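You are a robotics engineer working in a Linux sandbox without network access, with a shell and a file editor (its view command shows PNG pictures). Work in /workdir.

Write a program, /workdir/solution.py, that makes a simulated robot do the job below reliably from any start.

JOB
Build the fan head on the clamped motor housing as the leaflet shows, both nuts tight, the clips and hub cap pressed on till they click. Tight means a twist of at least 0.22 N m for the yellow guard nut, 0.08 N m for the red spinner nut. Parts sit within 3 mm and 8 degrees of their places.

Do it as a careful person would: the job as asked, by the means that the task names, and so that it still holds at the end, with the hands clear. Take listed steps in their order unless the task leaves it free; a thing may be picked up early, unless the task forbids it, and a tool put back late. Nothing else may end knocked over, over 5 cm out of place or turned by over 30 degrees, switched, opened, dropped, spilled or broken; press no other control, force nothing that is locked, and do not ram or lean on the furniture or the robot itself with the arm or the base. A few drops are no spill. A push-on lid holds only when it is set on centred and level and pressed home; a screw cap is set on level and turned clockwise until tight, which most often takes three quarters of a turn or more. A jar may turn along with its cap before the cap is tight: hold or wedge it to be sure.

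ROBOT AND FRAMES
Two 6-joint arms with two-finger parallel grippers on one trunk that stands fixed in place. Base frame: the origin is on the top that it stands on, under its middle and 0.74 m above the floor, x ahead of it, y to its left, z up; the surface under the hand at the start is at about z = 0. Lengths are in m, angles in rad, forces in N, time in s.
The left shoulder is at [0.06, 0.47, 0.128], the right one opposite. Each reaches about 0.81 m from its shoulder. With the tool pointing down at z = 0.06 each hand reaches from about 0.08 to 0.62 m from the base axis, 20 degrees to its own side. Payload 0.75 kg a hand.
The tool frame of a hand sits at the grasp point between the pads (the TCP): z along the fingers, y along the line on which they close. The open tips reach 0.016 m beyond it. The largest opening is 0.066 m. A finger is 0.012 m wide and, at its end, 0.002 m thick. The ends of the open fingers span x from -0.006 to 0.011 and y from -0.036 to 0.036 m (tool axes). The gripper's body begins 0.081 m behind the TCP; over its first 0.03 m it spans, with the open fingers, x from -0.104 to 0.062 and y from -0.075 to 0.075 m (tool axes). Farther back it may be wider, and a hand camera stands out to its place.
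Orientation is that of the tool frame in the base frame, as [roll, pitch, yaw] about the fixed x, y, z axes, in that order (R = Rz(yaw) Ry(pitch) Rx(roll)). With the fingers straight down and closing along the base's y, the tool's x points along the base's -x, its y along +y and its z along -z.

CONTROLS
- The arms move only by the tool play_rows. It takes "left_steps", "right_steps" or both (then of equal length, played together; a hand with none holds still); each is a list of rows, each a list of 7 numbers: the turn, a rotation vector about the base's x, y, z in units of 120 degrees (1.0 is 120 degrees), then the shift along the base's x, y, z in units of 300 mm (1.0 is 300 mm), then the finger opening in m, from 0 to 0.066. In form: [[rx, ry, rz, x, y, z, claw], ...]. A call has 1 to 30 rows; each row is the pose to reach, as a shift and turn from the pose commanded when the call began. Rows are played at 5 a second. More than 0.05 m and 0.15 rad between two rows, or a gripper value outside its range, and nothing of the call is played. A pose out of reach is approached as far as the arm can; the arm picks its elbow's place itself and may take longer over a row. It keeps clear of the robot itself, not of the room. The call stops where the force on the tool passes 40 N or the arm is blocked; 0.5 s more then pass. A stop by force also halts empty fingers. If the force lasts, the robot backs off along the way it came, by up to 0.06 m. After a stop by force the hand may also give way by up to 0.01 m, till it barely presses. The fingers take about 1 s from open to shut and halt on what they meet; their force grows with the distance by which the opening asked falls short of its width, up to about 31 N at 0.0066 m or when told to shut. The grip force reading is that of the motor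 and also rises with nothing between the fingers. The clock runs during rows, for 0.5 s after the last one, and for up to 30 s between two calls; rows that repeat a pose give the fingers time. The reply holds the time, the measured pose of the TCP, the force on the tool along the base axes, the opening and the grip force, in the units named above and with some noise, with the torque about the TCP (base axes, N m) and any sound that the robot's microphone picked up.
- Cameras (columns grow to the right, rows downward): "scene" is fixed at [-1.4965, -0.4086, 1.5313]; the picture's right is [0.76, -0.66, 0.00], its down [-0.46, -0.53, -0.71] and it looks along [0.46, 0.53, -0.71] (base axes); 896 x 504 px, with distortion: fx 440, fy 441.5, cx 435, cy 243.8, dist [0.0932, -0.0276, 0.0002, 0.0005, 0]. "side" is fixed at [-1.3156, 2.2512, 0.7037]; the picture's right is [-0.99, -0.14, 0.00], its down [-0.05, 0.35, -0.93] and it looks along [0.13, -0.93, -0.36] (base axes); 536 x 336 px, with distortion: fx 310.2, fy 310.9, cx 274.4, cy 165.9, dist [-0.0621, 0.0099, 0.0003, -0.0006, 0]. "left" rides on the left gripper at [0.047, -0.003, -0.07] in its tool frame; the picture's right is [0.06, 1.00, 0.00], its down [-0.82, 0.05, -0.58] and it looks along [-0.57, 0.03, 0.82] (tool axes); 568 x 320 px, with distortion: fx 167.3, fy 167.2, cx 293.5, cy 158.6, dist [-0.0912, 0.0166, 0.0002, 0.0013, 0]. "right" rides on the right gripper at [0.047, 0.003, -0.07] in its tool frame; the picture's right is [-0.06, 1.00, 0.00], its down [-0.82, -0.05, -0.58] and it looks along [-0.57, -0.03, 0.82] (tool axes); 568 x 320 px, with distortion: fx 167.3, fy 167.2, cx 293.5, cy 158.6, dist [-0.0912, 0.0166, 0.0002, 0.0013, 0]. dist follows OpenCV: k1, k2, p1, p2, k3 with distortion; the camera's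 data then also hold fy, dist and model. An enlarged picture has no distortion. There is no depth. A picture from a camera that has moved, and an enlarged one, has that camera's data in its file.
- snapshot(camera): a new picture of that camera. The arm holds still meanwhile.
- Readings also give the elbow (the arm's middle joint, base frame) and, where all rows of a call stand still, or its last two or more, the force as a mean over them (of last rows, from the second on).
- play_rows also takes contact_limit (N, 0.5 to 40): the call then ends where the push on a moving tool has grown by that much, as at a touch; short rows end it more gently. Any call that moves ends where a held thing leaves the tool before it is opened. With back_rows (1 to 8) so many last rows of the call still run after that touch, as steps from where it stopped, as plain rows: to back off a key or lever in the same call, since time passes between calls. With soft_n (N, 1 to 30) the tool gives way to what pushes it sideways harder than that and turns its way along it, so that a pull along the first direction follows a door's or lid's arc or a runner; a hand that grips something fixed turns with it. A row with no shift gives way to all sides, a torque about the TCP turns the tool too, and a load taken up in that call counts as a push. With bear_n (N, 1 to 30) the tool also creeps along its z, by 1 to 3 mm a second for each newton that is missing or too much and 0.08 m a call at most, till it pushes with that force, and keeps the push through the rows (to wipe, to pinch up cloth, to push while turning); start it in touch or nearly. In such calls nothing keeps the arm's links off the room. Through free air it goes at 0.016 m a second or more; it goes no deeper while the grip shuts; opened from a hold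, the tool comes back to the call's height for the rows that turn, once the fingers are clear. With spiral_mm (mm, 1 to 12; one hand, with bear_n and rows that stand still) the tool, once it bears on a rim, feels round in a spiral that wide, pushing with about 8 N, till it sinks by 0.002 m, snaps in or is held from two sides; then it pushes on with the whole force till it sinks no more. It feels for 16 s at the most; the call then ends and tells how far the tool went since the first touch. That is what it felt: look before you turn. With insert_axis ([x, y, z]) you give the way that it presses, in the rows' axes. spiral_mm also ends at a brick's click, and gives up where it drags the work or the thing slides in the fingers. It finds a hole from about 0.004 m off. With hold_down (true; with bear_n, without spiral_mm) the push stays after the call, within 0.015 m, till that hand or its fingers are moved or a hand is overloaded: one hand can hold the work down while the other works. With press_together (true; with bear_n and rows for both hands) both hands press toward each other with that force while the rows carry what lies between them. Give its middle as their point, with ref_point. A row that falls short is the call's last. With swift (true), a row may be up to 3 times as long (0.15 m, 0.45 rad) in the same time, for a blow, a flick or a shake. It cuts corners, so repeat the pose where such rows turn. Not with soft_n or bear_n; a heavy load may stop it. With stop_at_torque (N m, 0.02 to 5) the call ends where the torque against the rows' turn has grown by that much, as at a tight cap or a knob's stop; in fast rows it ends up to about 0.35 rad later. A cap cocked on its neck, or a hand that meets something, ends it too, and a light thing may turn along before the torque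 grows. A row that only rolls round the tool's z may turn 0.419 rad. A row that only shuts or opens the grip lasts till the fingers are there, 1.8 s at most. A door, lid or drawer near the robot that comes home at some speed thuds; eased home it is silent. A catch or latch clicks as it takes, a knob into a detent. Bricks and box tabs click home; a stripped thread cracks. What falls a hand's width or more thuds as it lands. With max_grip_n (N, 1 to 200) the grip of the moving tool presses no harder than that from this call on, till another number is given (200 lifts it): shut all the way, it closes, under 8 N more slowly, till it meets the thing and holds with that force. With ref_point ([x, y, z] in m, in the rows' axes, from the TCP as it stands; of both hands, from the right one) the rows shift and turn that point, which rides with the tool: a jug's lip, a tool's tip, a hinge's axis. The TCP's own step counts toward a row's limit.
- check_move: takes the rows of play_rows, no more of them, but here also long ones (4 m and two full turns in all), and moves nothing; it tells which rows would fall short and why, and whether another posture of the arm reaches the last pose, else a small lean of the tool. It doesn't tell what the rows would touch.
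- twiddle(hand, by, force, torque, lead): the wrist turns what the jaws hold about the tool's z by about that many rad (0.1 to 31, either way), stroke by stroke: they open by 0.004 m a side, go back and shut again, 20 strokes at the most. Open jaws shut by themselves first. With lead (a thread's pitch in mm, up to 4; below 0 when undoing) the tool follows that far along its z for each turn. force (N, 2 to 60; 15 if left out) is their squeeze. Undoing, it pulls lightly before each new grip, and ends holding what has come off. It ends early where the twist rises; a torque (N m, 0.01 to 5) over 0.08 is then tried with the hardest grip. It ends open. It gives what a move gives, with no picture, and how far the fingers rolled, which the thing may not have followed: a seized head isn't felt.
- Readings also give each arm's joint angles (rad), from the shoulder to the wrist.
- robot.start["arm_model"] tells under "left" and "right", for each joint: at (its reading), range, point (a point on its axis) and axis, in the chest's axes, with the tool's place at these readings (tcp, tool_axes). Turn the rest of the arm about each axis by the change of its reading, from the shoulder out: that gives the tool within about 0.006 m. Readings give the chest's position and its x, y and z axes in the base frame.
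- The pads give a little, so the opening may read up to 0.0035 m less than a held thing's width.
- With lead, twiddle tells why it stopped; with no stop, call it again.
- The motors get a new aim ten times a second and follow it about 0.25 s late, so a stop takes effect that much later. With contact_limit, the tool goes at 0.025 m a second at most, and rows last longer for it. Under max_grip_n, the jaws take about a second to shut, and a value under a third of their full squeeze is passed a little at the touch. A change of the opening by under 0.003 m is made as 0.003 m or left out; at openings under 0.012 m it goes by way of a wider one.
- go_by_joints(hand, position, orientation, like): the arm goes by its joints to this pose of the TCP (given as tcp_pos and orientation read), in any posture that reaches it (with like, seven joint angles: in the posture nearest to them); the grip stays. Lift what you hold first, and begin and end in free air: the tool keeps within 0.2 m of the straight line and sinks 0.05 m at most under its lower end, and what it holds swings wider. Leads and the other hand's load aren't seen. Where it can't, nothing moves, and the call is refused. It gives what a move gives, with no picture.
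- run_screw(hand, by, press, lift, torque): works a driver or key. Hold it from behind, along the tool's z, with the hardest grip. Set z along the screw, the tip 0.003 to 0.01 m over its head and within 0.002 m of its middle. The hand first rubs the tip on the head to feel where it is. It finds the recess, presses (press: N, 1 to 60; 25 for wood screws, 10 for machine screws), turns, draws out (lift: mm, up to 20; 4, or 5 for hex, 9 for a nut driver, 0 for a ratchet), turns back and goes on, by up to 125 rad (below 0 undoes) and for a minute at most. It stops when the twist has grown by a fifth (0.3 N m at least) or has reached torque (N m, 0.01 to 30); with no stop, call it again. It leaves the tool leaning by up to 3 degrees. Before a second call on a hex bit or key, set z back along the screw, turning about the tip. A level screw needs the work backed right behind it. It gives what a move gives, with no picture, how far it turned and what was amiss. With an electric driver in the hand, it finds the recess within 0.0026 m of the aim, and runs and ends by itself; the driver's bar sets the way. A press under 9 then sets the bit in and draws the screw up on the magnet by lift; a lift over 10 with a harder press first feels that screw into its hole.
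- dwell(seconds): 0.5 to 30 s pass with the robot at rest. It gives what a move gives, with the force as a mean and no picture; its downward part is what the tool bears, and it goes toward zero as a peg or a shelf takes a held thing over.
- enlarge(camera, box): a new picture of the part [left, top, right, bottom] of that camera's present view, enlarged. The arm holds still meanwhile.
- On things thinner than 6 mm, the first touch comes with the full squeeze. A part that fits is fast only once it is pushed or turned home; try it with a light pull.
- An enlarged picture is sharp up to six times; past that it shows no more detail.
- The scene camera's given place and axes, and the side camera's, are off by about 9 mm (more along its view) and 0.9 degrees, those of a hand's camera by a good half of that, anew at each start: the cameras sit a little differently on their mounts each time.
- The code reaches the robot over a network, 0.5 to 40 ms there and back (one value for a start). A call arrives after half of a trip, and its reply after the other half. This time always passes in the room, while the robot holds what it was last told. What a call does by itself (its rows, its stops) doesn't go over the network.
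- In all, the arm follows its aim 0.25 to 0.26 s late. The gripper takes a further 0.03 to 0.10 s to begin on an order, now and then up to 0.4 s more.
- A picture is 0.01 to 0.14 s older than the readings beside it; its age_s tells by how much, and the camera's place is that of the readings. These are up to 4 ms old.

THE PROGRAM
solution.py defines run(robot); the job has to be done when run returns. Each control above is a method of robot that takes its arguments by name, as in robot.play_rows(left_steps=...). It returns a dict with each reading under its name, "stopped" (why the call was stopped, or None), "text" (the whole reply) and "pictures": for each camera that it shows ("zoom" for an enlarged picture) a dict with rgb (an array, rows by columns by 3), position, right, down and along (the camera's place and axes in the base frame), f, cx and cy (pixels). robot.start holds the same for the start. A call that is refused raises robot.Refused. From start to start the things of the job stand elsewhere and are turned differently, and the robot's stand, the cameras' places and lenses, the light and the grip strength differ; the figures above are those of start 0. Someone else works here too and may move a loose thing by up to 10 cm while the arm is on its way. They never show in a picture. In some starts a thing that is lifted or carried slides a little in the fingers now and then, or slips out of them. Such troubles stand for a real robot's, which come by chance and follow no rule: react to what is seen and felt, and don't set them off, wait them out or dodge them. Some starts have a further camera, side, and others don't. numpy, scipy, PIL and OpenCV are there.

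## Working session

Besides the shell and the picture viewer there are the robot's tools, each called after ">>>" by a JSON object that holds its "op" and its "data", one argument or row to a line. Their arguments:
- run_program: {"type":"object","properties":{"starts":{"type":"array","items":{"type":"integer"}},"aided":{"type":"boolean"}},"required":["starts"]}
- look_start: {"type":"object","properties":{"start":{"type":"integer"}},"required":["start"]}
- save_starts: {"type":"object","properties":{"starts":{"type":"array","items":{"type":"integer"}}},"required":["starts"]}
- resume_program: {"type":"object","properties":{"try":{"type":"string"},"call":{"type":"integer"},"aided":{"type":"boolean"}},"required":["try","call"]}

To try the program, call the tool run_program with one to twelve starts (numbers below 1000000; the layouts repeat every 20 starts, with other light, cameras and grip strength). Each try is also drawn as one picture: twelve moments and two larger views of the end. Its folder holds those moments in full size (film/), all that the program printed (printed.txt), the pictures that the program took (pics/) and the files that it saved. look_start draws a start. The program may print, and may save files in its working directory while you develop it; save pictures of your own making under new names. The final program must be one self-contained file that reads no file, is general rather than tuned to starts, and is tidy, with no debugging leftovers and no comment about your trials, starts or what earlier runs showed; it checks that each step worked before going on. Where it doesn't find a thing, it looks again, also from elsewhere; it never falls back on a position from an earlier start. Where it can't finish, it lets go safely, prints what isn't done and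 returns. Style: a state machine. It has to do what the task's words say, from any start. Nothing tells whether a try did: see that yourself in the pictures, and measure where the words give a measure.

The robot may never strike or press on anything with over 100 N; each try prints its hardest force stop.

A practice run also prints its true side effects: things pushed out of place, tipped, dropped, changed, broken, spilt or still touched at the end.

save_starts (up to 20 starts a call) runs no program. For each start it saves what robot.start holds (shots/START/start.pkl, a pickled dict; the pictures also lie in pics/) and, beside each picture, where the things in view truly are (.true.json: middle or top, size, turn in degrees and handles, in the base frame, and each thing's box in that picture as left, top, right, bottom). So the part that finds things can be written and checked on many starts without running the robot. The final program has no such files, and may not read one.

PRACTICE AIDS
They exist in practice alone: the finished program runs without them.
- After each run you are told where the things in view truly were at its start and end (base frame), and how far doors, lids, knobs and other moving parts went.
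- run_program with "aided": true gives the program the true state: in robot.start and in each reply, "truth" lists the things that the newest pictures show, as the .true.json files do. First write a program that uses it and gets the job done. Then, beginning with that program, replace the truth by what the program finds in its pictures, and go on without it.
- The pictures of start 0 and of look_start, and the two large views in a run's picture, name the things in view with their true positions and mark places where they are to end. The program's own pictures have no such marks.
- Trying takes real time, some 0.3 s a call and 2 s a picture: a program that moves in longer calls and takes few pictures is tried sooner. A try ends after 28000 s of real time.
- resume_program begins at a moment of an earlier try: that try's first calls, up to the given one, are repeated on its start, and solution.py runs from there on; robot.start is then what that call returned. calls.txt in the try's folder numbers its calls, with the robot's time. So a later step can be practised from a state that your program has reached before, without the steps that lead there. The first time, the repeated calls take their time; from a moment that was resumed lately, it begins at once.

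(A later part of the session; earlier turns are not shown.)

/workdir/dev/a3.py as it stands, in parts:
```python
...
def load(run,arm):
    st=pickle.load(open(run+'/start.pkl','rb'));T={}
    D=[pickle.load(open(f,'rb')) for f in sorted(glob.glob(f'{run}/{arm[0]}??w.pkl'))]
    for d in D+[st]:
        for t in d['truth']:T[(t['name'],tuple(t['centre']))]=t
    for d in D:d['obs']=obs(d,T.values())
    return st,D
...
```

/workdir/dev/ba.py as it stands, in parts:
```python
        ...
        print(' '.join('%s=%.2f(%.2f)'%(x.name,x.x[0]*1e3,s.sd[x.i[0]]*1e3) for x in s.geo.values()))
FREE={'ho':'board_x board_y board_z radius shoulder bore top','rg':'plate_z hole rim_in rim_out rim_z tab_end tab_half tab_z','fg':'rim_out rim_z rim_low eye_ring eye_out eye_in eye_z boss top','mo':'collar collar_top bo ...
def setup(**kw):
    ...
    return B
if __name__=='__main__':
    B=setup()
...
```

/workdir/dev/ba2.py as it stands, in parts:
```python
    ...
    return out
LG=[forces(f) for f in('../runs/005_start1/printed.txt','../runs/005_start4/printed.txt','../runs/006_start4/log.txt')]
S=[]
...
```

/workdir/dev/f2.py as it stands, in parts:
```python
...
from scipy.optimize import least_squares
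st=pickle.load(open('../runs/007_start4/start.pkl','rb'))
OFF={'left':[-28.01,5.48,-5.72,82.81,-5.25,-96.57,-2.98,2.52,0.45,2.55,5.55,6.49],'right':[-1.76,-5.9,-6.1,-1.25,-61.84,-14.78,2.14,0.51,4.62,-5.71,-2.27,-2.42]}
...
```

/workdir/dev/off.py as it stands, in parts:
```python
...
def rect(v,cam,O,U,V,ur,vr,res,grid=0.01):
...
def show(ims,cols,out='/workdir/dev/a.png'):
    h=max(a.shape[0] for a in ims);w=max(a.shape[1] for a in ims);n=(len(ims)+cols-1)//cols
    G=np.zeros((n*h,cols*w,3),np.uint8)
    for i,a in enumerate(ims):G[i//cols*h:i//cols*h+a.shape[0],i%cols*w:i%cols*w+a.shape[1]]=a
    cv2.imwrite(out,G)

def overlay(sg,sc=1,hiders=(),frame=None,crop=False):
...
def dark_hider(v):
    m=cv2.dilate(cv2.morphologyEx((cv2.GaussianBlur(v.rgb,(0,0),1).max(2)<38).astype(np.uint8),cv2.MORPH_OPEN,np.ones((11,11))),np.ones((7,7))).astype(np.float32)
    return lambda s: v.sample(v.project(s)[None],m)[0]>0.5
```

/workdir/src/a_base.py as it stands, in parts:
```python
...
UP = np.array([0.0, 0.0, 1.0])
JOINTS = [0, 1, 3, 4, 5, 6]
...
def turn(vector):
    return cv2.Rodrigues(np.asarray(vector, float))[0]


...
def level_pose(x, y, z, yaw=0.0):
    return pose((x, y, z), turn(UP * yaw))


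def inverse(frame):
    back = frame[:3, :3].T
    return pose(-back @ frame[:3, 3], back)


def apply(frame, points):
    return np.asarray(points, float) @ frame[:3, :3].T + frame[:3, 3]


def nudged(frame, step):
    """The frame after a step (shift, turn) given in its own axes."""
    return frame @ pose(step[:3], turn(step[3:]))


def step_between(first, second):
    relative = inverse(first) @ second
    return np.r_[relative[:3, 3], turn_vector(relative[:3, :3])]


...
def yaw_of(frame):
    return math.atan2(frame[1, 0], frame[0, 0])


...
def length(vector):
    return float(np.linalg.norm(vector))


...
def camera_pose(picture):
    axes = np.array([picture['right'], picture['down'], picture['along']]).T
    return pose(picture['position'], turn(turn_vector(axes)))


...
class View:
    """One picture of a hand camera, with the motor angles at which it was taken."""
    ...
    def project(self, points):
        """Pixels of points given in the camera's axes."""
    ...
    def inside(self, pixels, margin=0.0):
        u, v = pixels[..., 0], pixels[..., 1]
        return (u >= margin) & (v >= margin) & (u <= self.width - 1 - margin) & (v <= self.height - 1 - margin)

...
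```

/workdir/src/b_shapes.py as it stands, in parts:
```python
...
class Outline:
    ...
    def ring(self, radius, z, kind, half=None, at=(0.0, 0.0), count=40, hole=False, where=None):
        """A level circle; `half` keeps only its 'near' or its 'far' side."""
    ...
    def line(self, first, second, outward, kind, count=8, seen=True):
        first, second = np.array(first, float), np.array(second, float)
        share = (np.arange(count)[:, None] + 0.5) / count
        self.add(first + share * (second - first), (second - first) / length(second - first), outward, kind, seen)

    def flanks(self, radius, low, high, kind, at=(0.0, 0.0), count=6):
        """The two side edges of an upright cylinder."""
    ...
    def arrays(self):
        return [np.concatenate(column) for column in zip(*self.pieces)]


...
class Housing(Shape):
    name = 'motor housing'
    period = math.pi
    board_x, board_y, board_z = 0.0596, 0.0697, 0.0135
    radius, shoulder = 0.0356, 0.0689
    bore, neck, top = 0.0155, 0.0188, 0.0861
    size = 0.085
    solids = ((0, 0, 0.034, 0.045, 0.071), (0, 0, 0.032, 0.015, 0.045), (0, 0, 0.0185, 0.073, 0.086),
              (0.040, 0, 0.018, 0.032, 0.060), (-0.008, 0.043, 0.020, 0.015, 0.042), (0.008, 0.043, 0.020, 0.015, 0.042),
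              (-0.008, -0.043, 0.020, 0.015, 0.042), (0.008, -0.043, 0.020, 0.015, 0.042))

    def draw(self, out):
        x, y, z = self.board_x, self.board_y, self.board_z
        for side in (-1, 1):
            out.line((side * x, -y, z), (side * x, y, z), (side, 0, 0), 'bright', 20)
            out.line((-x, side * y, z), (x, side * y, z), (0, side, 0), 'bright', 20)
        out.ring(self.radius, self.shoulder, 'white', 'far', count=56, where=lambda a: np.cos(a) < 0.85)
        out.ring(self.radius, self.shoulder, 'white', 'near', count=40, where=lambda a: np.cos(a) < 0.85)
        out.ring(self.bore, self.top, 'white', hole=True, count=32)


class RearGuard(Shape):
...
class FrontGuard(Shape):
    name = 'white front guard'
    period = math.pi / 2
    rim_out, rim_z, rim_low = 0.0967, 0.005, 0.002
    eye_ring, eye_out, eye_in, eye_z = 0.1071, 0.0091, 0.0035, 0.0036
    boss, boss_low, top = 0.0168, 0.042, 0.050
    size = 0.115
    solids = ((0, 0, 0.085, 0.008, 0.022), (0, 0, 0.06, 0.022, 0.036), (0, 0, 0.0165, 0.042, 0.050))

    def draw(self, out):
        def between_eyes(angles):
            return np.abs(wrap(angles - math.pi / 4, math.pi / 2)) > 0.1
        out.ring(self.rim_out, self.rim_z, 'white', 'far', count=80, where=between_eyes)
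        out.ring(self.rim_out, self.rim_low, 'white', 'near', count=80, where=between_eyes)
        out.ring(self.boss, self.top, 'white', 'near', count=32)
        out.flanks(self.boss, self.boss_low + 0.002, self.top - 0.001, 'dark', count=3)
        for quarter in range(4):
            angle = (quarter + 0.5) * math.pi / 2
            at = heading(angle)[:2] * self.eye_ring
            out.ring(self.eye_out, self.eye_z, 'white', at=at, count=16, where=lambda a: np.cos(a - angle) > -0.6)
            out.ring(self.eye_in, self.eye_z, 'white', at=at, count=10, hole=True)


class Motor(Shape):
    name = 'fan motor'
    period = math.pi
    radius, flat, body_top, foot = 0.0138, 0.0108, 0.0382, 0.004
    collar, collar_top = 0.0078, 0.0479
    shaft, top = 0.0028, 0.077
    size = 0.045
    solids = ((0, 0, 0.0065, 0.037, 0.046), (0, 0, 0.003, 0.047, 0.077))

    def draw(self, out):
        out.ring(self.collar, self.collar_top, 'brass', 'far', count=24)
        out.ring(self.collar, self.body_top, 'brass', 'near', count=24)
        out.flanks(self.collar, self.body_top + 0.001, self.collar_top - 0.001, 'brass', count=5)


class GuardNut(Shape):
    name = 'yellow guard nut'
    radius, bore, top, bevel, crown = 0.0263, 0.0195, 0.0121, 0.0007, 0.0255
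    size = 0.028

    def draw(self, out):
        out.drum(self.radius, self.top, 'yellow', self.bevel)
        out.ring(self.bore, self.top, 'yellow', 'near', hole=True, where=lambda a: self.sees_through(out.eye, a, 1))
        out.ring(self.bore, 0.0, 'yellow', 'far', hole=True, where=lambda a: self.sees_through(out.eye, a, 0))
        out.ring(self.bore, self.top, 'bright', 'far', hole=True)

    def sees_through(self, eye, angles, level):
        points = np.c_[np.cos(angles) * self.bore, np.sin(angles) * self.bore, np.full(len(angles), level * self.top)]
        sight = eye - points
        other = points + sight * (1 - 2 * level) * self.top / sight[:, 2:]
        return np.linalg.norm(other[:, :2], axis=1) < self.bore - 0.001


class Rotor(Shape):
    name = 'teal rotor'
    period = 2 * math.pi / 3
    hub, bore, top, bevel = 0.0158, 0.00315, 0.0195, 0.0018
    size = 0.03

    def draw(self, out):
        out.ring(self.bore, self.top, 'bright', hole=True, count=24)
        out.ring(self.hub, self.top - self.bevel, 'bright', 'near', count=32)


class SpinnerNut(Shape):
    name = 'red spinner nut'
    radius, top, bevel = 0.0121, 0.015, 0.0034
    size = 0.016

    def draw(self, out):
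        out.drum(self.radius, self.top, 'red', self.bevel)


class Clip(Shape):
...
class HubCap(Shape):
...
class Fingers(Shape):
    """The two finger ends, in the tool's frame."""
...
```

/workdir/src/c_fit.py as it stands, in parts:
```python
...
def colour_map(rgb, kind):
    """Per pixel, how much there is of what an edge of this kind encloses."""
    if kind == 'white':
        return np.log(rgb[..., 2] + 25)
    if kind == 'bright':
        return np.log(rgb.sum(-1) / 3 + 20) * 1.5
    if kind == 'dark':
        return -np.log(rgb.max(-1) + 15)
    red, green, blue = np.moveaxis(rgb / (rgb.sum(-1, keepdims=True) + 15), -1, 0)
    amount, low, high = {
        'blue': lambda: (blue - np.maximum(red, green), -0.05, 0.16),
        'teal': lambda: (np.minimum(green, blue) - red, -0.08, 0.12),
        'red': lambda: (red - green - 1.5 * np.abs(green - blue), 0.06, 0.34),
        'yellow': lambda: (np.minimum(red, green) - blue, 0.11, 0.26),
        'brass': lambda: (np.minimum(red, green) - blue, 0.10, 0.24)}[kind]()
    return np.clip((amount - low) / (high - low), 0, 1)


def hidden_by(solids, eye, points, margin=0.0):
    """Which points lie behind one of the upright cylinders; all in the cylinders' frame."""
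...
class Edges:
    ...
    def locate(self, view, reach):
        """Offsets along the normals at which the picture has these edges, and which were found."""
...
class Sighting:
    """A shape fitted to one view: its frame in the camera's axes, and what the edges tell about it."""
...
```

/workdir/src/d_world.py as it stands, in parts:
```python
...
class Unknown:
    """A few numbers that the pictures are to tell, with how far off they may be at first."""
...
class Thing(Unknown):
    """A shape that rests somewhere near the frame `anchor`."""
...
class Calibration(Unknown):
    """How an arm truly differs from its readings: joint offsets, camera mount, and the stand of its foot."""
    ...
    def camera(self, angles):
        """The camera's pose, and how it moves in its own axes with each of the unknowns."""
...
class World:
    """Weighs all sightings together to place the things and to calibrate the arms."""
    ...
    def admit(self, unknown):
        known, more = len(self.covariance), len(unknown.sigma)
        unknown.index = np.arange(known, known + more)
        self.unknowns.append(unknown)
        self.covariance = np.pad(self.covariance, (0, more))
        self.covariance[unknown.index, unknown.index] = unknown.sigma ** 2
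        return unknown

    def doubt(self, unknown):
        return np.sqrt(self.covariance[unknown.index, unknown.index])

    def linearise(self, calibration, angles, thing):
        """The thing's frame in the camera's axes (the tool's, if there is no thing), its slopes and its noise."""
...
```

```bash
cd /workdir; python3 - <<'E'
s=open('src/b_shapes.py').read()
a=s.index('class Motor(Shape):');b=s.index('class GuardNut(Shape):')
s=s[:a]+'''class Motor(Shape):
    name = 'fan motor'
    period = math.pi
    radius, flat, body_top, bevel, foot, foot_inset = 0.0138, 0.0108, 0.0382, 0.0015, 0.0035, 0.0003
    collar, collar_top = 0.0078, 0.0479
    shaft, top = 0.0028, 0.077
    size = 0.045
    solids = ((0, 0, 0.0072, 0.039, 0.047), (0, 0, 0.0032, 0.047, 0.077))

    def draw(self, out):
        out.ring(self.collar, self.collar_top, 'brass', 'far', count=24)
        out.ring(self.collar, self.body_top, 'brass', 'near', count=24)
        out.flanks(self.collar, self.body_top + 0.001, self.collar_top - 0.001, 'brass', count=5)
        self.section(out, 0.0, self.body_top - self.bevel, 'white', None)
        self.section(out, self.foot_inset, 0.0, 'dark', 'near')

    def section(self, out, inset, z, kind, half):
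        """The outline of the body: a circle with two flats."""
        out.ring(self.radius - inset, z, kind, half, count=48, where=lambda a: np.abs(np.sin(a)) < 0.74)
        for side in (-1, 1):
            y = side * (self.flat - inset)
            out.line((-0.0075, y, z), (0.0075, y, z), (0, side, 0), kind, 10, half is None or side * (out.eye[1] - y) > 0.01)


'''+s[b:]
open('src/b_shapes.py','w').write(s)
E
cat > dev/geo.py <<'E'
"""Offline: full bundle adjustment over raw edges with free shape dimensions."""
from off import *
import os
SH={'ho':Housing(),'rg':RearGuard(),'yn':GuardNut(),'ro':Rotor(),'fg':FrontGuard(),'cl':Clip(),'rn':SpinnerNut(),'hc':HubCap(),'mo':Motor()}
BYNAME={s.name:s for s in SH.values()}
KNOWN={(4,'left'):[-28.01,5.48,-5.72,82.81,-5.25,-96.57,-2.98,2.52,0.45,2.55,5.55,6.49,-2.17,3.45,-1.6,-8.71,-2.15],(4,'right'):[-1.76,-5.9,-6.1,-1.25,-61.84,-14.78,2.14,0.51,4.62,-5.71,-2.27,-2.42,-14.02,1.11,-11.76,-1.33,3.5],
(1,'left'):[23.24,3.8,-6.03,-73.22,13.38,-23.06,-1.13,1.13,-6.43,4.5,2.97,2.79,1.04,-2.75,-0.97,1.48,0.75],(1,'right'):[-24.25,0.28,-6.59,74.77,-21.87,-39.17,-0.44,3.17,10.6,-3.05,3.06,1.53,-6.12,-3.22,-1.72,7.97,4.97]}
class Geo:
    def __init__(s,free):
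        s.W=World();s.views=[];s.cal={};s.things={};s.geo={}
        for k,l in free.items():
            for a in l.split():u=s.W.admit(Unknown([.002]));u.base=getattr(SH[k],a);s.geo[k,a]=u
    def add_run(s,run,start,housing,skip=''):
        st=pickle.load(open(run+'/start.pkl','rb'))
        for side in('left','right'):
            if (start,side) not in s.cal:c=s.cal[start,side]=s.W.admit(Calibration(st,side));c.value[:]=np.array(KNOWN[start,side])*1e-3;c.sigma[12:]*=2
        O=s.things.setdefault(start,{})
        if 'ho' not in O:O['ho']=s.W.admit(Thing(SH['ho'],level_pose(*housing,0),.01,.03))
        for f in sorted(glob.glob(f'{run}/[lr]*.pkl')):
            n=os.path.basename(f)[:-4]
            if n=='log' or n[0] in skip:continue
            c=s.cal[start,'left' if n[0]=='l' else 'right'];d=pickle.load(open(f,'rb'))
            v=View(d['pic'],c,c.chain.solve(camera_pose(d['pic'])@inverse(c.drawn_mount),d['q'][JOINTS]),d['w']);v.name=n;v.O=O;v.hid=[dark_hider(v)];s.views.append(v)
            for t in (d['truth'] or []):
                k=(t['name'],tuple(t['centre']))
                if t['name'] in BYNAME and k not in O:
                    sh=BYNAME[t['name']];a=np.radians(t['yaw']);p=np.array(t['centre']);sg=.0004
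                    if sh is SH['ro']:p=p+turn(UP*a)@[-.0085,.006,0];sg=.003
                    O[k]=s.W.admit(Thing(sh,level_pose(p[0],p[1],0,a),sg,.006,.00005,.0003))
    def match(s,S,minshare=.5):
        n=0
        for v in s.views:
            v.sg=[];C=v.calibration.camera(v.angles)[0]
            if v.opening>.02 and (v.name[2:3]=='f' and v.name[3:4].isdigit() or v.name.endswith('0w')):
                sg=Sighting(v,Fingers(v.opening),inverse(v.calibration.mount),np.diag([.004]*3+[.006]*3)**2);sg.thing=None;v.sg.append(sg)
            for o in v.O.values():
                F=inverse(C)@o.frame;p=apply(F,[0,0,.02])
                if p[2]<.03 or np.hypot(*p[:2])>2*p[2] or length(p)>.35 or o.shape.size*v.focal[0]/length(p)<(50 if o.shape.size>.04 else 12) or not v.inside(v.project(p),0):continue
                hid=v.hid+[(lambda sp,G=inverse(u.frame)@C,u=u:hidden_by(u.shape.solids,G[:3,3],apply(G,sp))) for u in v.O.values() if u is not o and u.shape.solids]
                sg=Sighting(v,o.shape,F,np.diag([S]*3+[S*5]*3)**2,hid);sg.thing=o;v.sg.append(sg)
            v.sg=[g for g in v.sg if g.share>minshare and g.count>15]
            for sg in v.sg:
                e=sg.edges;off,found=e.locate(v,4);sg.use=found&(np.abs(off)<4);sg.u=e.pixels+off[:,None]*e.normals;sg.eye=inverse(sg.frame)[:3,3];n+=1
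        return n
    def solve(s,its,c):
        W=s.W;sigma=np.concatenate([u.sigma for u in W.unknowns])
        def pts(sg):o=Outline(sg.eye);sg.shape.draw(o);return o.arrays()[0][sg.edges.index]
        for it in range(its):
            H=np.diag(sigma**-2.);g=-np.concatenate([u.value for u in W.unknowns])/sigma**2;R={}
            for v in s.views:
                for sg in v.sg:
                    F,S,I,N=W.linearise(v.calibration,v.angles,sg.thing);X=pts(sg);f=lambda F,X:np.sum(v.project(apply(F,X))*sg.edges.normals,1);f0=f(F,X);r=np.sum(sg.u*sg.edges.normals,1)-f0
                    Jo=np.stack([(f(nudged(F,e*1e-4),X)-f0)/1e-4 for e in np.eye(6)],1);Js=[Jo@S];I=[I]
                    for (k,a),u in s.geo.items():
                        if SH[k] is sg.shape:x=getattr(SH[k],a);setattr(SH[k],a,x+1e-5);Js.append(((f(F,pts(sg))-f0)/1e-5)[:,None]);setattr(SH[k],a,x);I.append(u.index)
                    J=np.hstack(Js);I=np.concatenate(I);rr=r-Jo@np.linalg.solve(Jo.T@Jo+np.linalg.inv(N*100),Jo.T@(r*sg.use));rr=r if it==0 and False else rr
                    d=step_between(F,sg.frame);rr=r-Jo@d
                    w=sg.use/(1+(rr/c)**2)**2/.64*min(1,60/len(r));A=(Jo.T*w)@Jo+np.linalg.inv(N);B=(J.T*w)@Jo
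                    H[np.ix_(I,I)]+=(J.T*w)@J-B@np.linalg.solve(A,B.T);g[I]+=(J.T*w)@r-B@np.linalg.solve(A,(Jo.T*w)@r);R.setdefault(sg.shape.name,[]).append(r[sg.use]);sg.pred=F
            C=np.linalg.inv(H*sigma*sigma[:,None])*sigma*sigma[:,None];d=C@g;W.covariance=C
            for u in W.unknowns:u.value+=d[u.index]
            for (k,a),u in s.geo.items():setattr(SH[k],a,u.base+u.value[0])
        print({k[:9]:(len(r),round(float(np.median(np.abs(np.concatenate(r)))),2)) for k,r in R.items()})
    def report(s):
        for k,c in s.cal.items():print(k,c.value*1e3)
        print(' '.join('%s.%s=%.2f(%.2f)'%(*k,getattr(SH[k[0]],k[1])*1e3,s.W.doubt(u)[0]*1e3) for k,u in s.geo.items()))
FREE={'ho':'board_x board_y board_z radius shoulder bore top','rg':'plate_z hole rim_in rim_out rim_z tab_end tab_half tab_z','fg':'rim_out rim_z rim_low eye_ring eye_out eye_in eye_z boss top','mo':'collar collar_top body_top radius flat bevel foot_inset','yn':'radius bore top bevel','ro':'hub bore top bevel','rn':'radius bevel','cl':'radius bevel','hc':'radius bevel badge_in badge_out badge_z'}
if __name__=='__main__':
    G=Geo(FREE);G.add_run('../runs/006_start4',4,[.311,.029]);G.add_run('../runs/007_start4',4,[.311,.029]);G.add_run('../runs/005_start4',4,None,'r');G.add_run('../runs/005_start1',1,[.310,-.019])
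    for S in(.005,.002,.001,.0007,.0005):print(G.match(S));G.solve(2,1.5)
    G.report();print([(k,o['ho'].position*1e3,yaw_of(o['ho'].frame)) for k,o in G.things.items()])
    for v in G.views:v.maps={}
    pickle.dump(({k:c.value for k,c in G.cal.items()},{k:{n:t.frame for n,t in o.items()} for k,o in G.things.items()}),open('geo.pkl','wb'))
    show([overlay(sg) for v in G.views if v.name in 'r_mox1z r_mox2z r_mox3z r_mox5z r_mox6z r_mo1z r_fgx0z r_fgx3z r_fgx5z'.split() for sg in sorted(v.sg,key=lambda s:-s.count)[:1]],3)
E
cd dev; time python3 geo.py
```

```text
658
{'fingers': (32, 0.22), 'motor hou': (184, 0.39), 'blue guar': (114, 0.47), 'fan motor': (57, 0.57), 'grey rear': (160, 0.22), 'teal roto': (11, 0.38), 'yellow gu': (14, 0.39), 'teal hub ': (12, 0.61), 'white fro': (45, 0.27), 'red spinn': (29, 0.32)}
662
{'fingers': (32, 0.15), 'motor hou': (185, 0.3), 'white fro': (48, 0.25), 'blue guar': (113, 0.47), 'fan motor': (59, 0.42), 'grey rear': (159, 0.22), 'teal roto': (12, 0.36), 'yellow gu': (13, 0.41), 'teal hub ': (12, 0.54), 'red spinn': (29, 0.3)}
662
{'fingers': (32, 0.15), 'motor hou': (185, 0.37), 'white fro': (48, 0.25), 'blue guar': (113, 0.46), 'fan motor': (59, 0.42), 'grey rear': (159, 0.22), 'teal roto': (12, 0.36), 'yellow gu': (13, 0.42), 'teal hub ': (12, 0.54), 'red spinn': (29, 0.31)}
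660
{'fingers': (32, 0.15), 'motor hou': (185, 0.3), 'white fro': (48, 0.24), 'blue guar': (111, 0.45), 'fan motor': (59, 0.41), 'grey rear': (159, 0.22), 'teal roto': (12, 0.36), 'yellow gu': (13, 0.41), 'teal hub ': (12, 0.53), 'red spinn': (29, 0.3)}
661
{'fingers': (32, 0.15), 'motor hou': (185, 0.37), 'white fro': (48, 0.25), 'blue guar': (112, 0.43), 'fan motor': (59, 0.4), 'grey rear': (159, 0.21), 'teal roto': (12, 0.37), 'yellow gu': (13, 0.42), 'teal hub ': (12, 0.52), 'red spinn': (29, 0.3)}
(4, 'left') [-27.6    7.08  -5.13  82.72  -7.73 -93.07  -2.8    2.56   1.72   5.16   3.72   9.48  -2.53   4.12   0.22  -8.88  -2.31]
(4, 'right') [ -1.22  -9.    -3.87  -0.37 -63.23 -13.1    1.73  -5.76  11.87  -9.8   -0.48  -2.94 -13.3    1.21  -0.62  -5.15   8.37]
(1, 'left') [ 22.78  -0.57  -5.14 -73.28  13.9  -33.93  -1.38   0.46  -6.23   2.78   8.48  -5.88   1.04  -3.41  -0.49   5.03   2.69]
(1, 'right') [-24.71  -5.48  -4.74  76.15 -23.01 -46.11   0.04   2.83  11.35  -2.27  -1.39   6.    -5.92  -3.38  -1.48   4.26   5.74]
ho.board_x=59.60(0.03) ho.board_y=69.75(0.03) ho.board_z=13.17(0.16) ho.radius=35.59(0.02) ho.shoulder=68.71(0.16) ho.bore=15.29(0.02) ho.top=85.52(0.16) rg.plate_z=3.48(0.13) rg.hole=20.65(0.02) rg.rim_in=92.24(0.03) rg.rim_out=96.64(0.03) rg.rim_z=30.56(0.12) rg.tab_end=115.97(0.05) rg.tab_half=8.92(0.02) rg.tab_z=30.04(0.12) fg.rim_out=96.56(0.08) fg.rim_z=5.90(0.23) fg.rim_low=5.25(0.20) fg.eye_ring=106.99(0.07) fg.eye_out=9.10(0.03) fg.eye_in=3.31(0.04) fg.eye_z=3.62(0.15) fg.boss=16.84(0.09) fg.top=48.98(0.17) mo.collar=7.87(0.02) mo.collar_top=47.33(0.09) mo.body_top=37.34(0.09) mo.radius=13.30(0.02) mo.flat=10.57(0.02) mo.bevel=0.83(0.07) mo.foot_inset=-0.43(0.04) yn.radius=26.34(0.04) yn.bore=19.44(0.03) yn.top=12.07(0.08) yn.bevel=0.76(0.09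) ro.hub=15.79(0.12) ro.bore=3.15(0.03) ro.top=19.13(0.21) ro.bevel=1.79(0.17) rn.radius=12.10(0.02) rn.bevel=3.46(0.07) cl.radius=7.29(0.01) cl.bevel=1.67(0.04) hc.radius=21.33(0.04) hc.bevel=1.64(0.12) hc.badge_in=10.89(0.03) hc.badge_out=13.95(0.03) hc.badge_z=14.49(0.08)
[(4, array([309.84,  29.64,   0.02]), -0.0009439398365420619), (1, array([310.24, -20.01,  -0.03]), -0.0015373259520687526)]
real	1m26.372s
user	1m23.397s
sys	0m2.331s
```

View /workdir/dev/a.png

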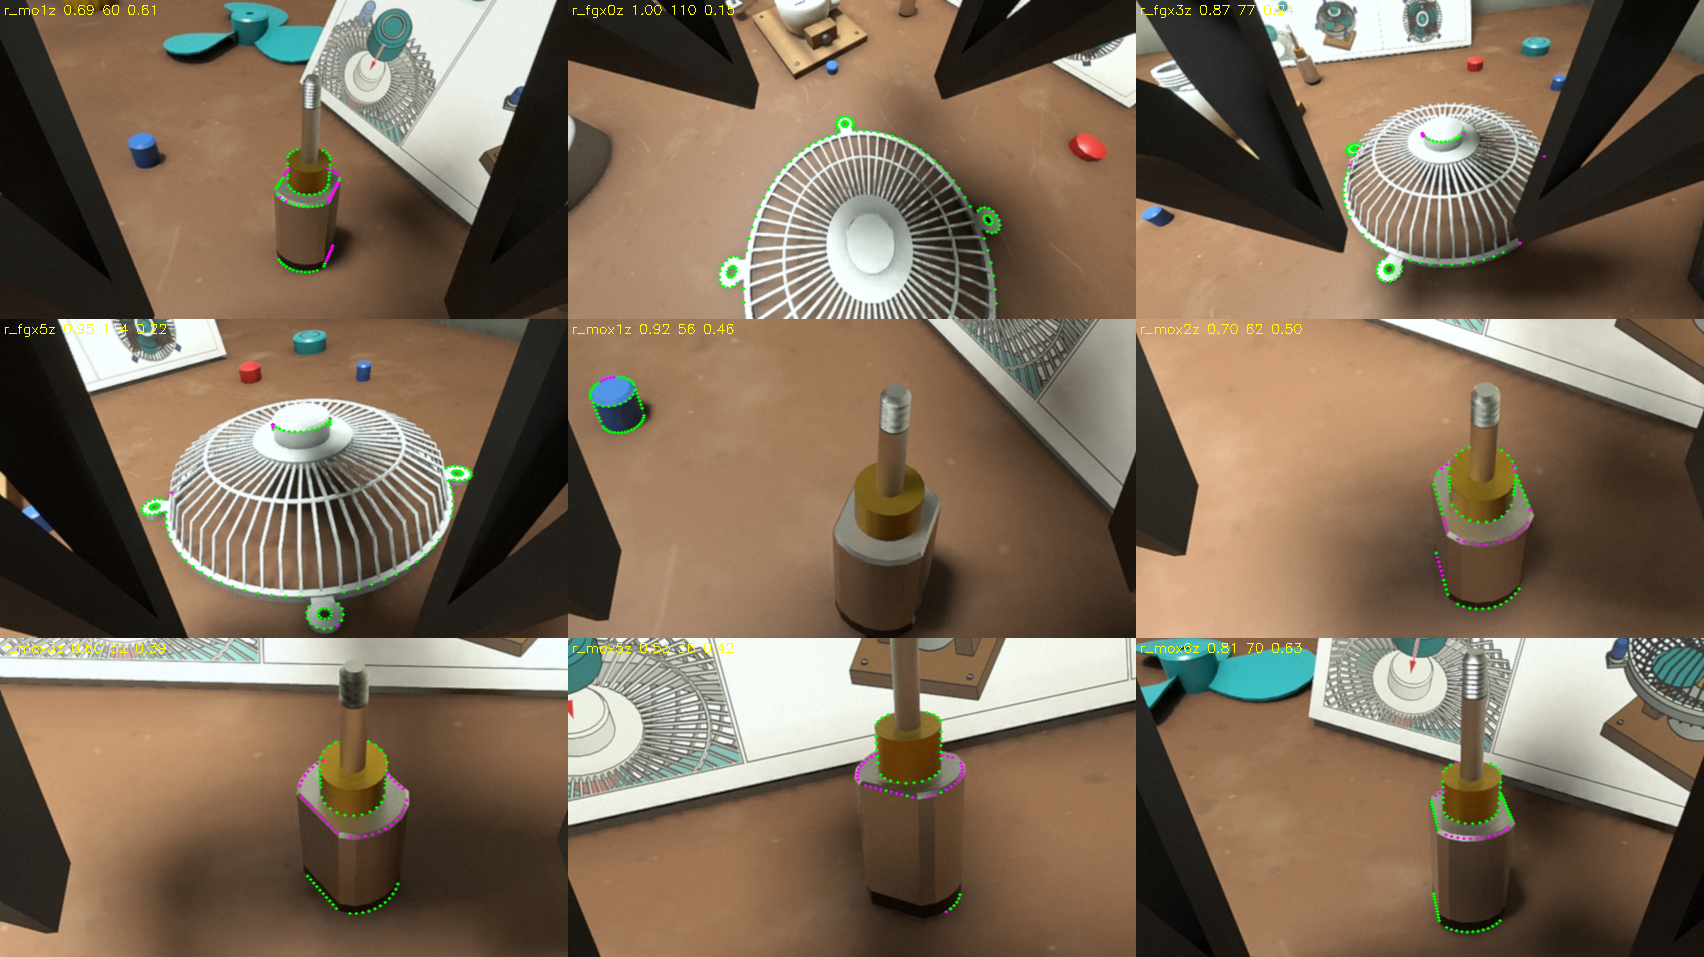

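```bash
cd /workdir; cat > dev/t.py <<'E'
from off import *
np.set_printoptions(precision=3)
O=[];ims=[]
for n in range(20):
    s=pickle.load(open(f'../shots/{n}/start.pkl','rb'))
    for side in('left','right'):
        a=s['pictures'][side]['rgb'].astype(float);p=cv2.GaussianBlur(a,(0,0),1.5)[:140].reshape(-1,3);S=p.sum(1)
        m=(p[:,0]>p[:,2]*1.2)&(S>150)&(p.max(1)<240);t=np.median(p[m]/S[m,None],0)
        w=cv2.GaussianBlur(a,(0,0),1).reshape(-1,3);k=(w.min(1)>150)&(w.max(1)<250)&(w.max(1)-w.min(1)<45);wh=np.median(w[k]/w[k].sum(1)[:,None],0)
        O.append(np.r_[t,wh,np.median(S[m]),s['pictures'][side]['f'],a.shape[0]])
        if side=='left' or 1:ims.append(cv2.resize(s['pictures'][side]['rgb'][::-1,::-1,::-1],None,fx=.6,fy=.6,interpolation=cv2.INTER_AREA))
O=np.array(O);print(O.mean(0),O.std(0),O.min(0),O.max(0),sep='\n');print(np.corrcoef(O[:,2],O[:,5])[0,1],np.corrcoef(O[:,0],O[:,3])[0,1])
show(ims,5)
E
cd dev; python3 t.py
```

```text
[  0.435   0.324   0.241   0.346   0.339   0.315 303.491 167.3   320.   ]
[ 0.012  0.003  0.01   0.007  0.003  0.008 37.609  0.     0.   ]
[  0.418   0.319   0.217   0.33    0.334   0.3   229.684 167.3   320.   ]
[  0.462   0.33    0.261   0.361   0.349   0.334 381.545 167.3   320.   ]
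0.686880796737567 0.7763111432192598
```

View /workdir/dev/a.png

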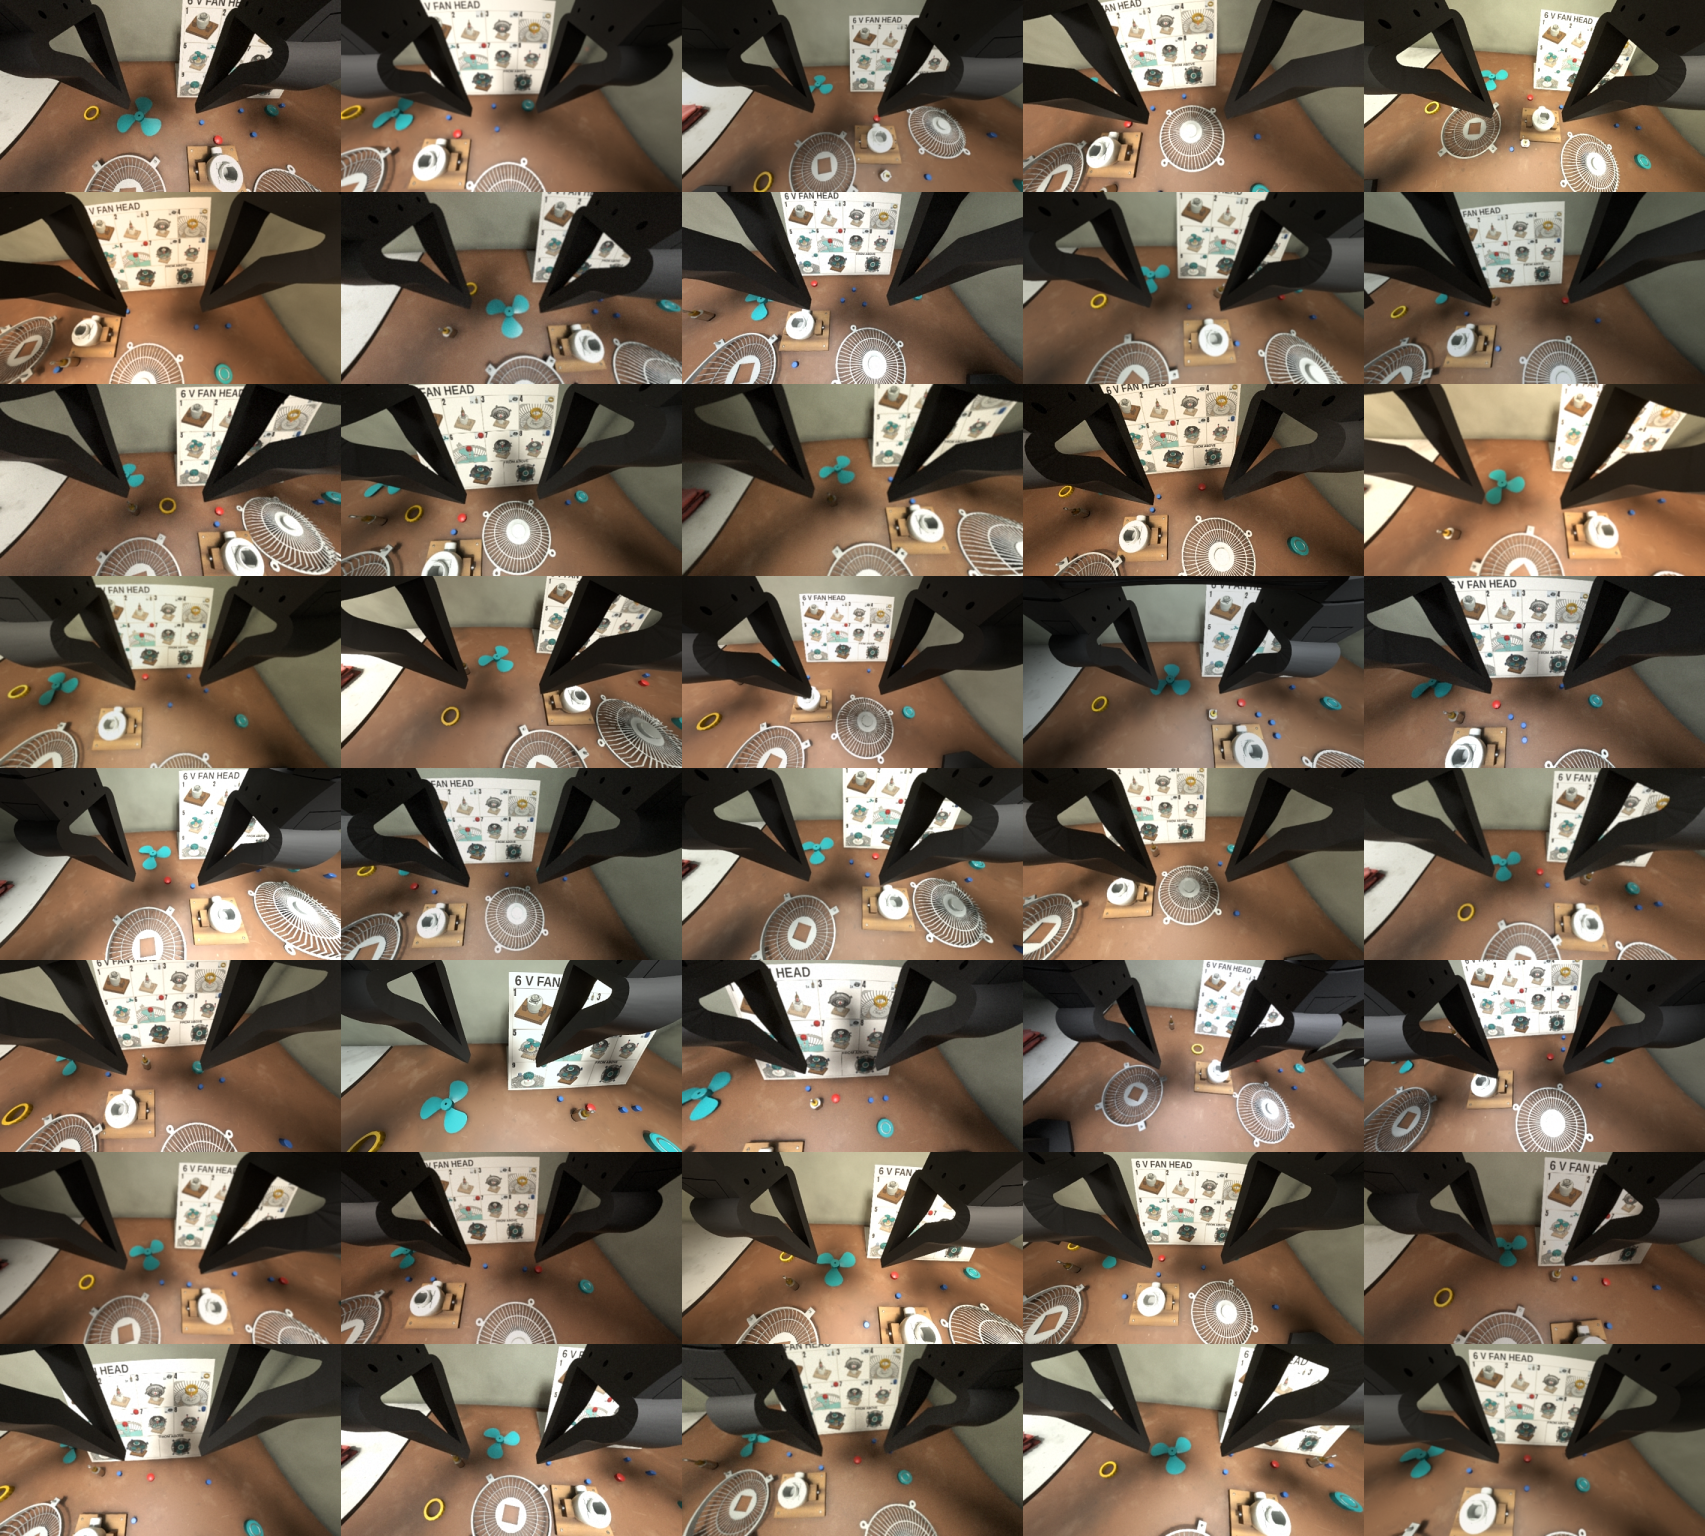

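```bash
cd /workdir; python3 - <<'E'
s=open('src/b_shapes.py').read()
s=s.replace("0.0138, 0.0108, 0.0382, 0.0015, 0.0035, 0.0003","0.0139, 0.0109, 0.0373, 0.0020, 0.0035, 0.0002").replace("collar, collar_top = 0.0078, 0.0479","collar, collar_top = 0.0079, 0.0473").replace("self.body_top - self.bevel, 'white', None","self.body_top - self.bevel, 'grey', None")
s=s.replace("0.0596, 0.0697, 0.0135","0.0596, 0.0697, 0.0133").replace("0.0356, 0.0689","0.0356, 0.0688").replace("0.0155, 0.0188, 0.0861","0.0153, 0.0188, 0.0857")
s=s.replace("0.0967, 0.005, 0.002","0.0966, 0.0059, 0.0053").replace("0.1071, 0.0091, 0.0035, 0.0036","0.107, 0.0091, 0.0033, 0.0036").replace("0.0168, 0.042, 0.050","0.0168, 0.042, 0.049")
s=s.replace("0.0158, 0.00315, 0.0195, 0.0018","0.0158, 0.00315, 0.0193, 0.0018")
open('src/b_shapes.py','w').write(s)
s=open('src/c_fit.py').read()
s=s.replace("        'yellow': lambda","        'grey': lambda: (blue - red, -0.19, -0.05),\n        'yellow': lambda")
open('src/c_fit.py','w').write(s)
E
cat > dev/t.py <<'E'
from geo import *
cal,th=pickle.load(open('geo.pkl','rb'))
G=Geo({'mo':FREE['mo']});G.add_run('../runs/006_start4',4,[.30984,.02964]);G.add_run('../runs/007_start4',4,None);G.add_run('../runs/005_start4',4,None,'r')
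for k,c in G.cal.items():c.value[:]=cal[k]
allv=G.views;G.views=[v for v in allv if 'mo' in v.name]
for c in G.cal.values():c.sigma[:]=1e-2
import geo
for k,t in G.things[4].items():t.anchor=th[4][k]
for c in G.cal.values():
    c.keep=c.value.copy()
G.views=[v for v in allv if 'mo' in v.name or v.name[:4] in('r_ho','r_cl','r_fg','r_rn','r_f4','r_f2')]
for c in G.cal.values():c.sigma[:]=Calibration(pickle.load(open('../runs/006_start4/start.pkl','rb')),'left').sigma
lv=cal[4,'left'].copy()
for S in(.001,.0005,.0005):G.match(S,.4);G.solve(2,1.5)
G.report();G.cal[4,'left'].value[:]=lv
ims=[overlay(sg) for v in G.views if v.name in 'r_mox1z r_mox2z r_mox3z r_mox5z r_mox6z r_mo1z'.split() for sg in v.sg if sg.shape is SH['mo']]
V={v.name:v for v in allv}
for n in('r_mo1w','l_ro0w','l_hl2w'):
    v=V[n];C=v.calibration.camera(v.angles)[0];a=v.rgb.astype(np.uint8)[:,:,::-1].copy()
    for lean,col in((.25,(0,0,255)),(.35,(0,255,0)),(.45,(255,0,0))):
        for y in(.12,-.3):
            P=np.array([[.5375+z*math.tan(lean),y,z] for z in np.arange(0,.27,.02)]);p=v.project(apply(inverse(C),P))
            for x in p[v.inside(p)]:cv2.circle(a,tuple(int(t) for t in x),1,col,-1)
    ims.append(a[::-1,::-1])
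ro=[t for t in G.things[4].values() if t.shape is SH['ro']][0].frame
for n in('l_ro0w','l_ro0z','l_ro1z'):
    v=V[n];ims.append(rect(v,v.calibration.camera(v.angles)[0],apply(ro,[0,0,.008]),ro[:3,0],ro[:3,1],(-.09,.09),(-.09,.09),.00055,.02))
show(ims,3)
E
cd dev; python3 t.py | tail -1
```

```text
mo.collar=7.89(0.03) mo.collar_top=47.19(0.12) mo.body_top=37.11(0.12) mo.radius=13.96(0.04) mo.flat=11.01(0.03) mo.bevel=1.03(0.06) mo.foot_inset=0.17(0.08)
```

View /workdir/dev/a.png

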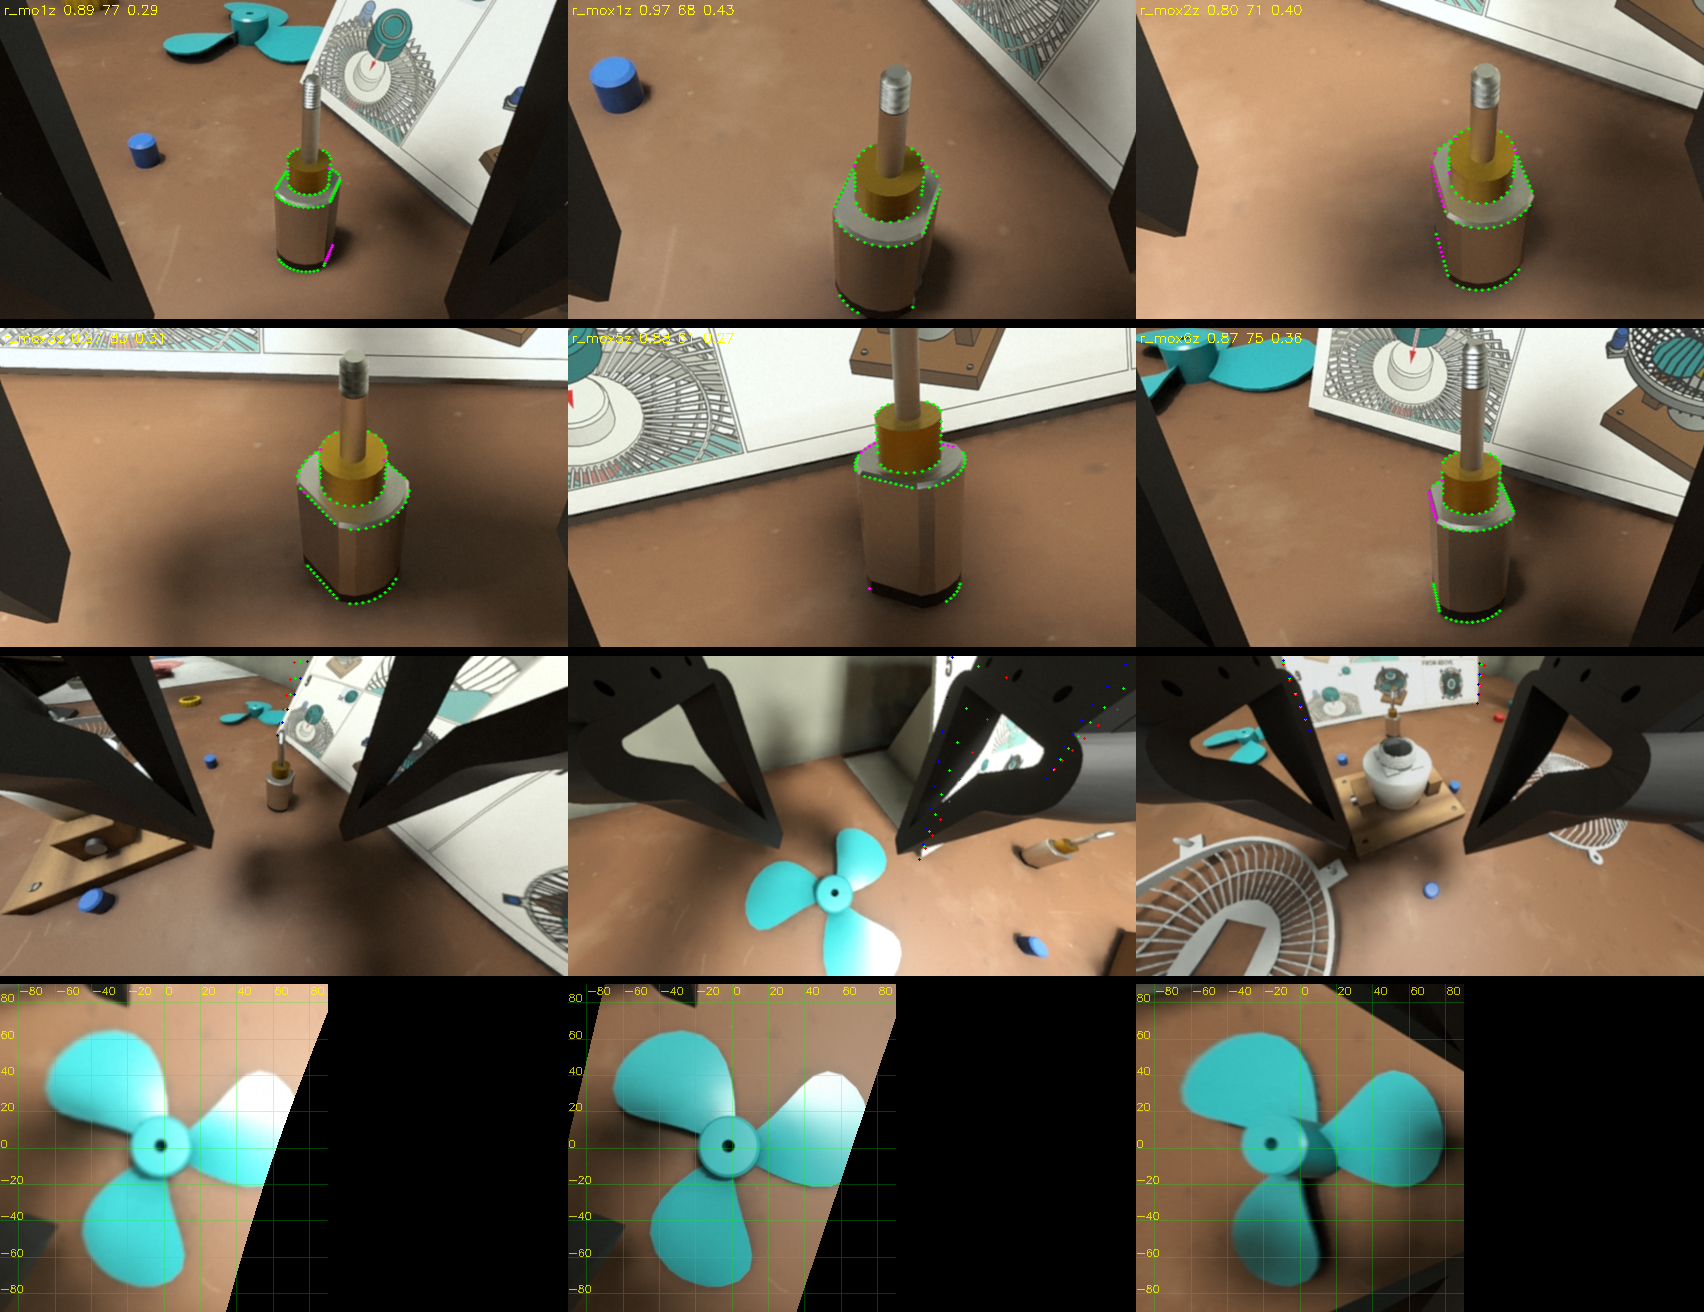

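```bash
cd /workdir; python3 - <<'E'
s=open('src/b_shapes.py').read()
s=s.replace("0.0139, 0.0109, 0.0373, 0.0020, 0.0035, 0.0002","0.014, 0.011, 0.0371, 0.001, 0.0035, 0.0002").replace("0.0079, 0.0473","0.0079, 0.0472")
a=s.index('class Rotor(Shape):');b=s.index('class SpinnerNut(Shape):')
s=s[:a]+'''class Rotor(Shape):
    name = 'teal rotor'
    period = 2 * math.pi / 3
    hub, bore, top, bevel = 0.0158, 0.00315, 0.0193, 0.0018
    blade = np.array([[20, 10, 8], [30, 24, 8], [41, 37, 8], [53, 42, 8], [65, 37, 8], [74, 24, 8], [78, 8, 8], [76, -8, 8],
                      [68, -18, 8], [55, -21.5, 8], [40, -19, 8], [20, -9, 8]]) / 1000
    size = 0.08
    solids = ((0, 0, 0.0135, 0.001, 0.018),)

    def draw(self, out):
        out.ring(self.bore, self.top, 'bright', hole=True, count=24)
        out.ring(self.hub, self.top - self.bevel, 'bright', 'near', count=32)
        for third in range(3):
            corners = self.blade @ turn(UP * third * self.period).T
            for first, second in zip(corners, corners[1:]):
                out.line(first, second, np.cross(UP, second - first) / length(second - first), 'teal', 3)


'''+s[b:]
open('src/b_shapes.py','w').write(s)
E
cat > dev/t.py <<'E'
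from geo import *
cal,th=pickle.load(open('geo.pkl','rb'))
for i in range(36):
    setattr(Rotor,f'b{i}',property(lambda s,i=i:s.blade.flat[i],lambda s,x,i=i:s.blade.flat.__setitem__(i,x)))
G=Geo({'ro':' '.join(f'b{i}' for i in range(36))+' hub top bevel'});G.add_run('../runs/006_start4',4,[.30984,.02964]);G.add_run('../runs/007_start4',4,None);G.add_run('../runs/005_start4',4,None,'r')
for i in range(2,36,3):G.geo['ro',f'b{i}'].sigma[:]=.005
for k,c in G.cal.items():c.value[:]=cal[k];c.anchor=c.value.copy()
for k,t in G.things[4].items():t.anchor=th[4][k]
G.views=[v for v in G.views if v.name[:4] in('l_ro','l_yn','l_rg','l_hl','l_f4','r_mo','r_ho','r_f4','r_fg','r_cl')]
for S,c in((.001,4),(.001,3),(.001,2),(.0005,1.5),(.0005,1.5),(.0005,1)):G.match(S,.25);G.solve(2,c)
print((SH['ro'].blade*1e3).round(1).tolist(),SH['ro'].hub,SH['ro'].top,SH['ro'].bevel)
show([overlay(sg) for v in G.views if v.name in 'l_ro0z l_ro1z l_ro2z l_ro3z l_ro2w r_mox6z'.split() for sg in v.sg if sg.shape is SH['ro']],3)
E
cd dev; python3 t.py | tail -2
```

```text
{'fingers': (10, 0.16), 'motor hou': (24, 0.4), 'white fro': (18, 0.28), 'blue guar': (23, 0.41), 'fan motor': (11, 0.38), 'grey rear': (12, 0.27), 'teal roto': (9, 0.34), 'yellow gu': (8, 0.47), 'teal hub ': (3, 0.5), 'red spinn': (1, 0.25)}
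[[17.5, 12.6, 10.1], [29.4, 24.0, 10.5], [42.8, 38.2, 10.0], [52.9, 42.1, 9.4], [64.1, 38.3, 8.1], [73.6, 26.1, 6.7], [77.3, 8.7, 5.2], [73.3, -7.5, 3.6], [65.2, -17.0, 2.7], [54.6, -21.6, 2.3], [39.5, -20.6, 1.9], [18.7, -12.4, 1.8]] 0.01591092074302215 0.019361519206544133 0.0016464134927110237
```

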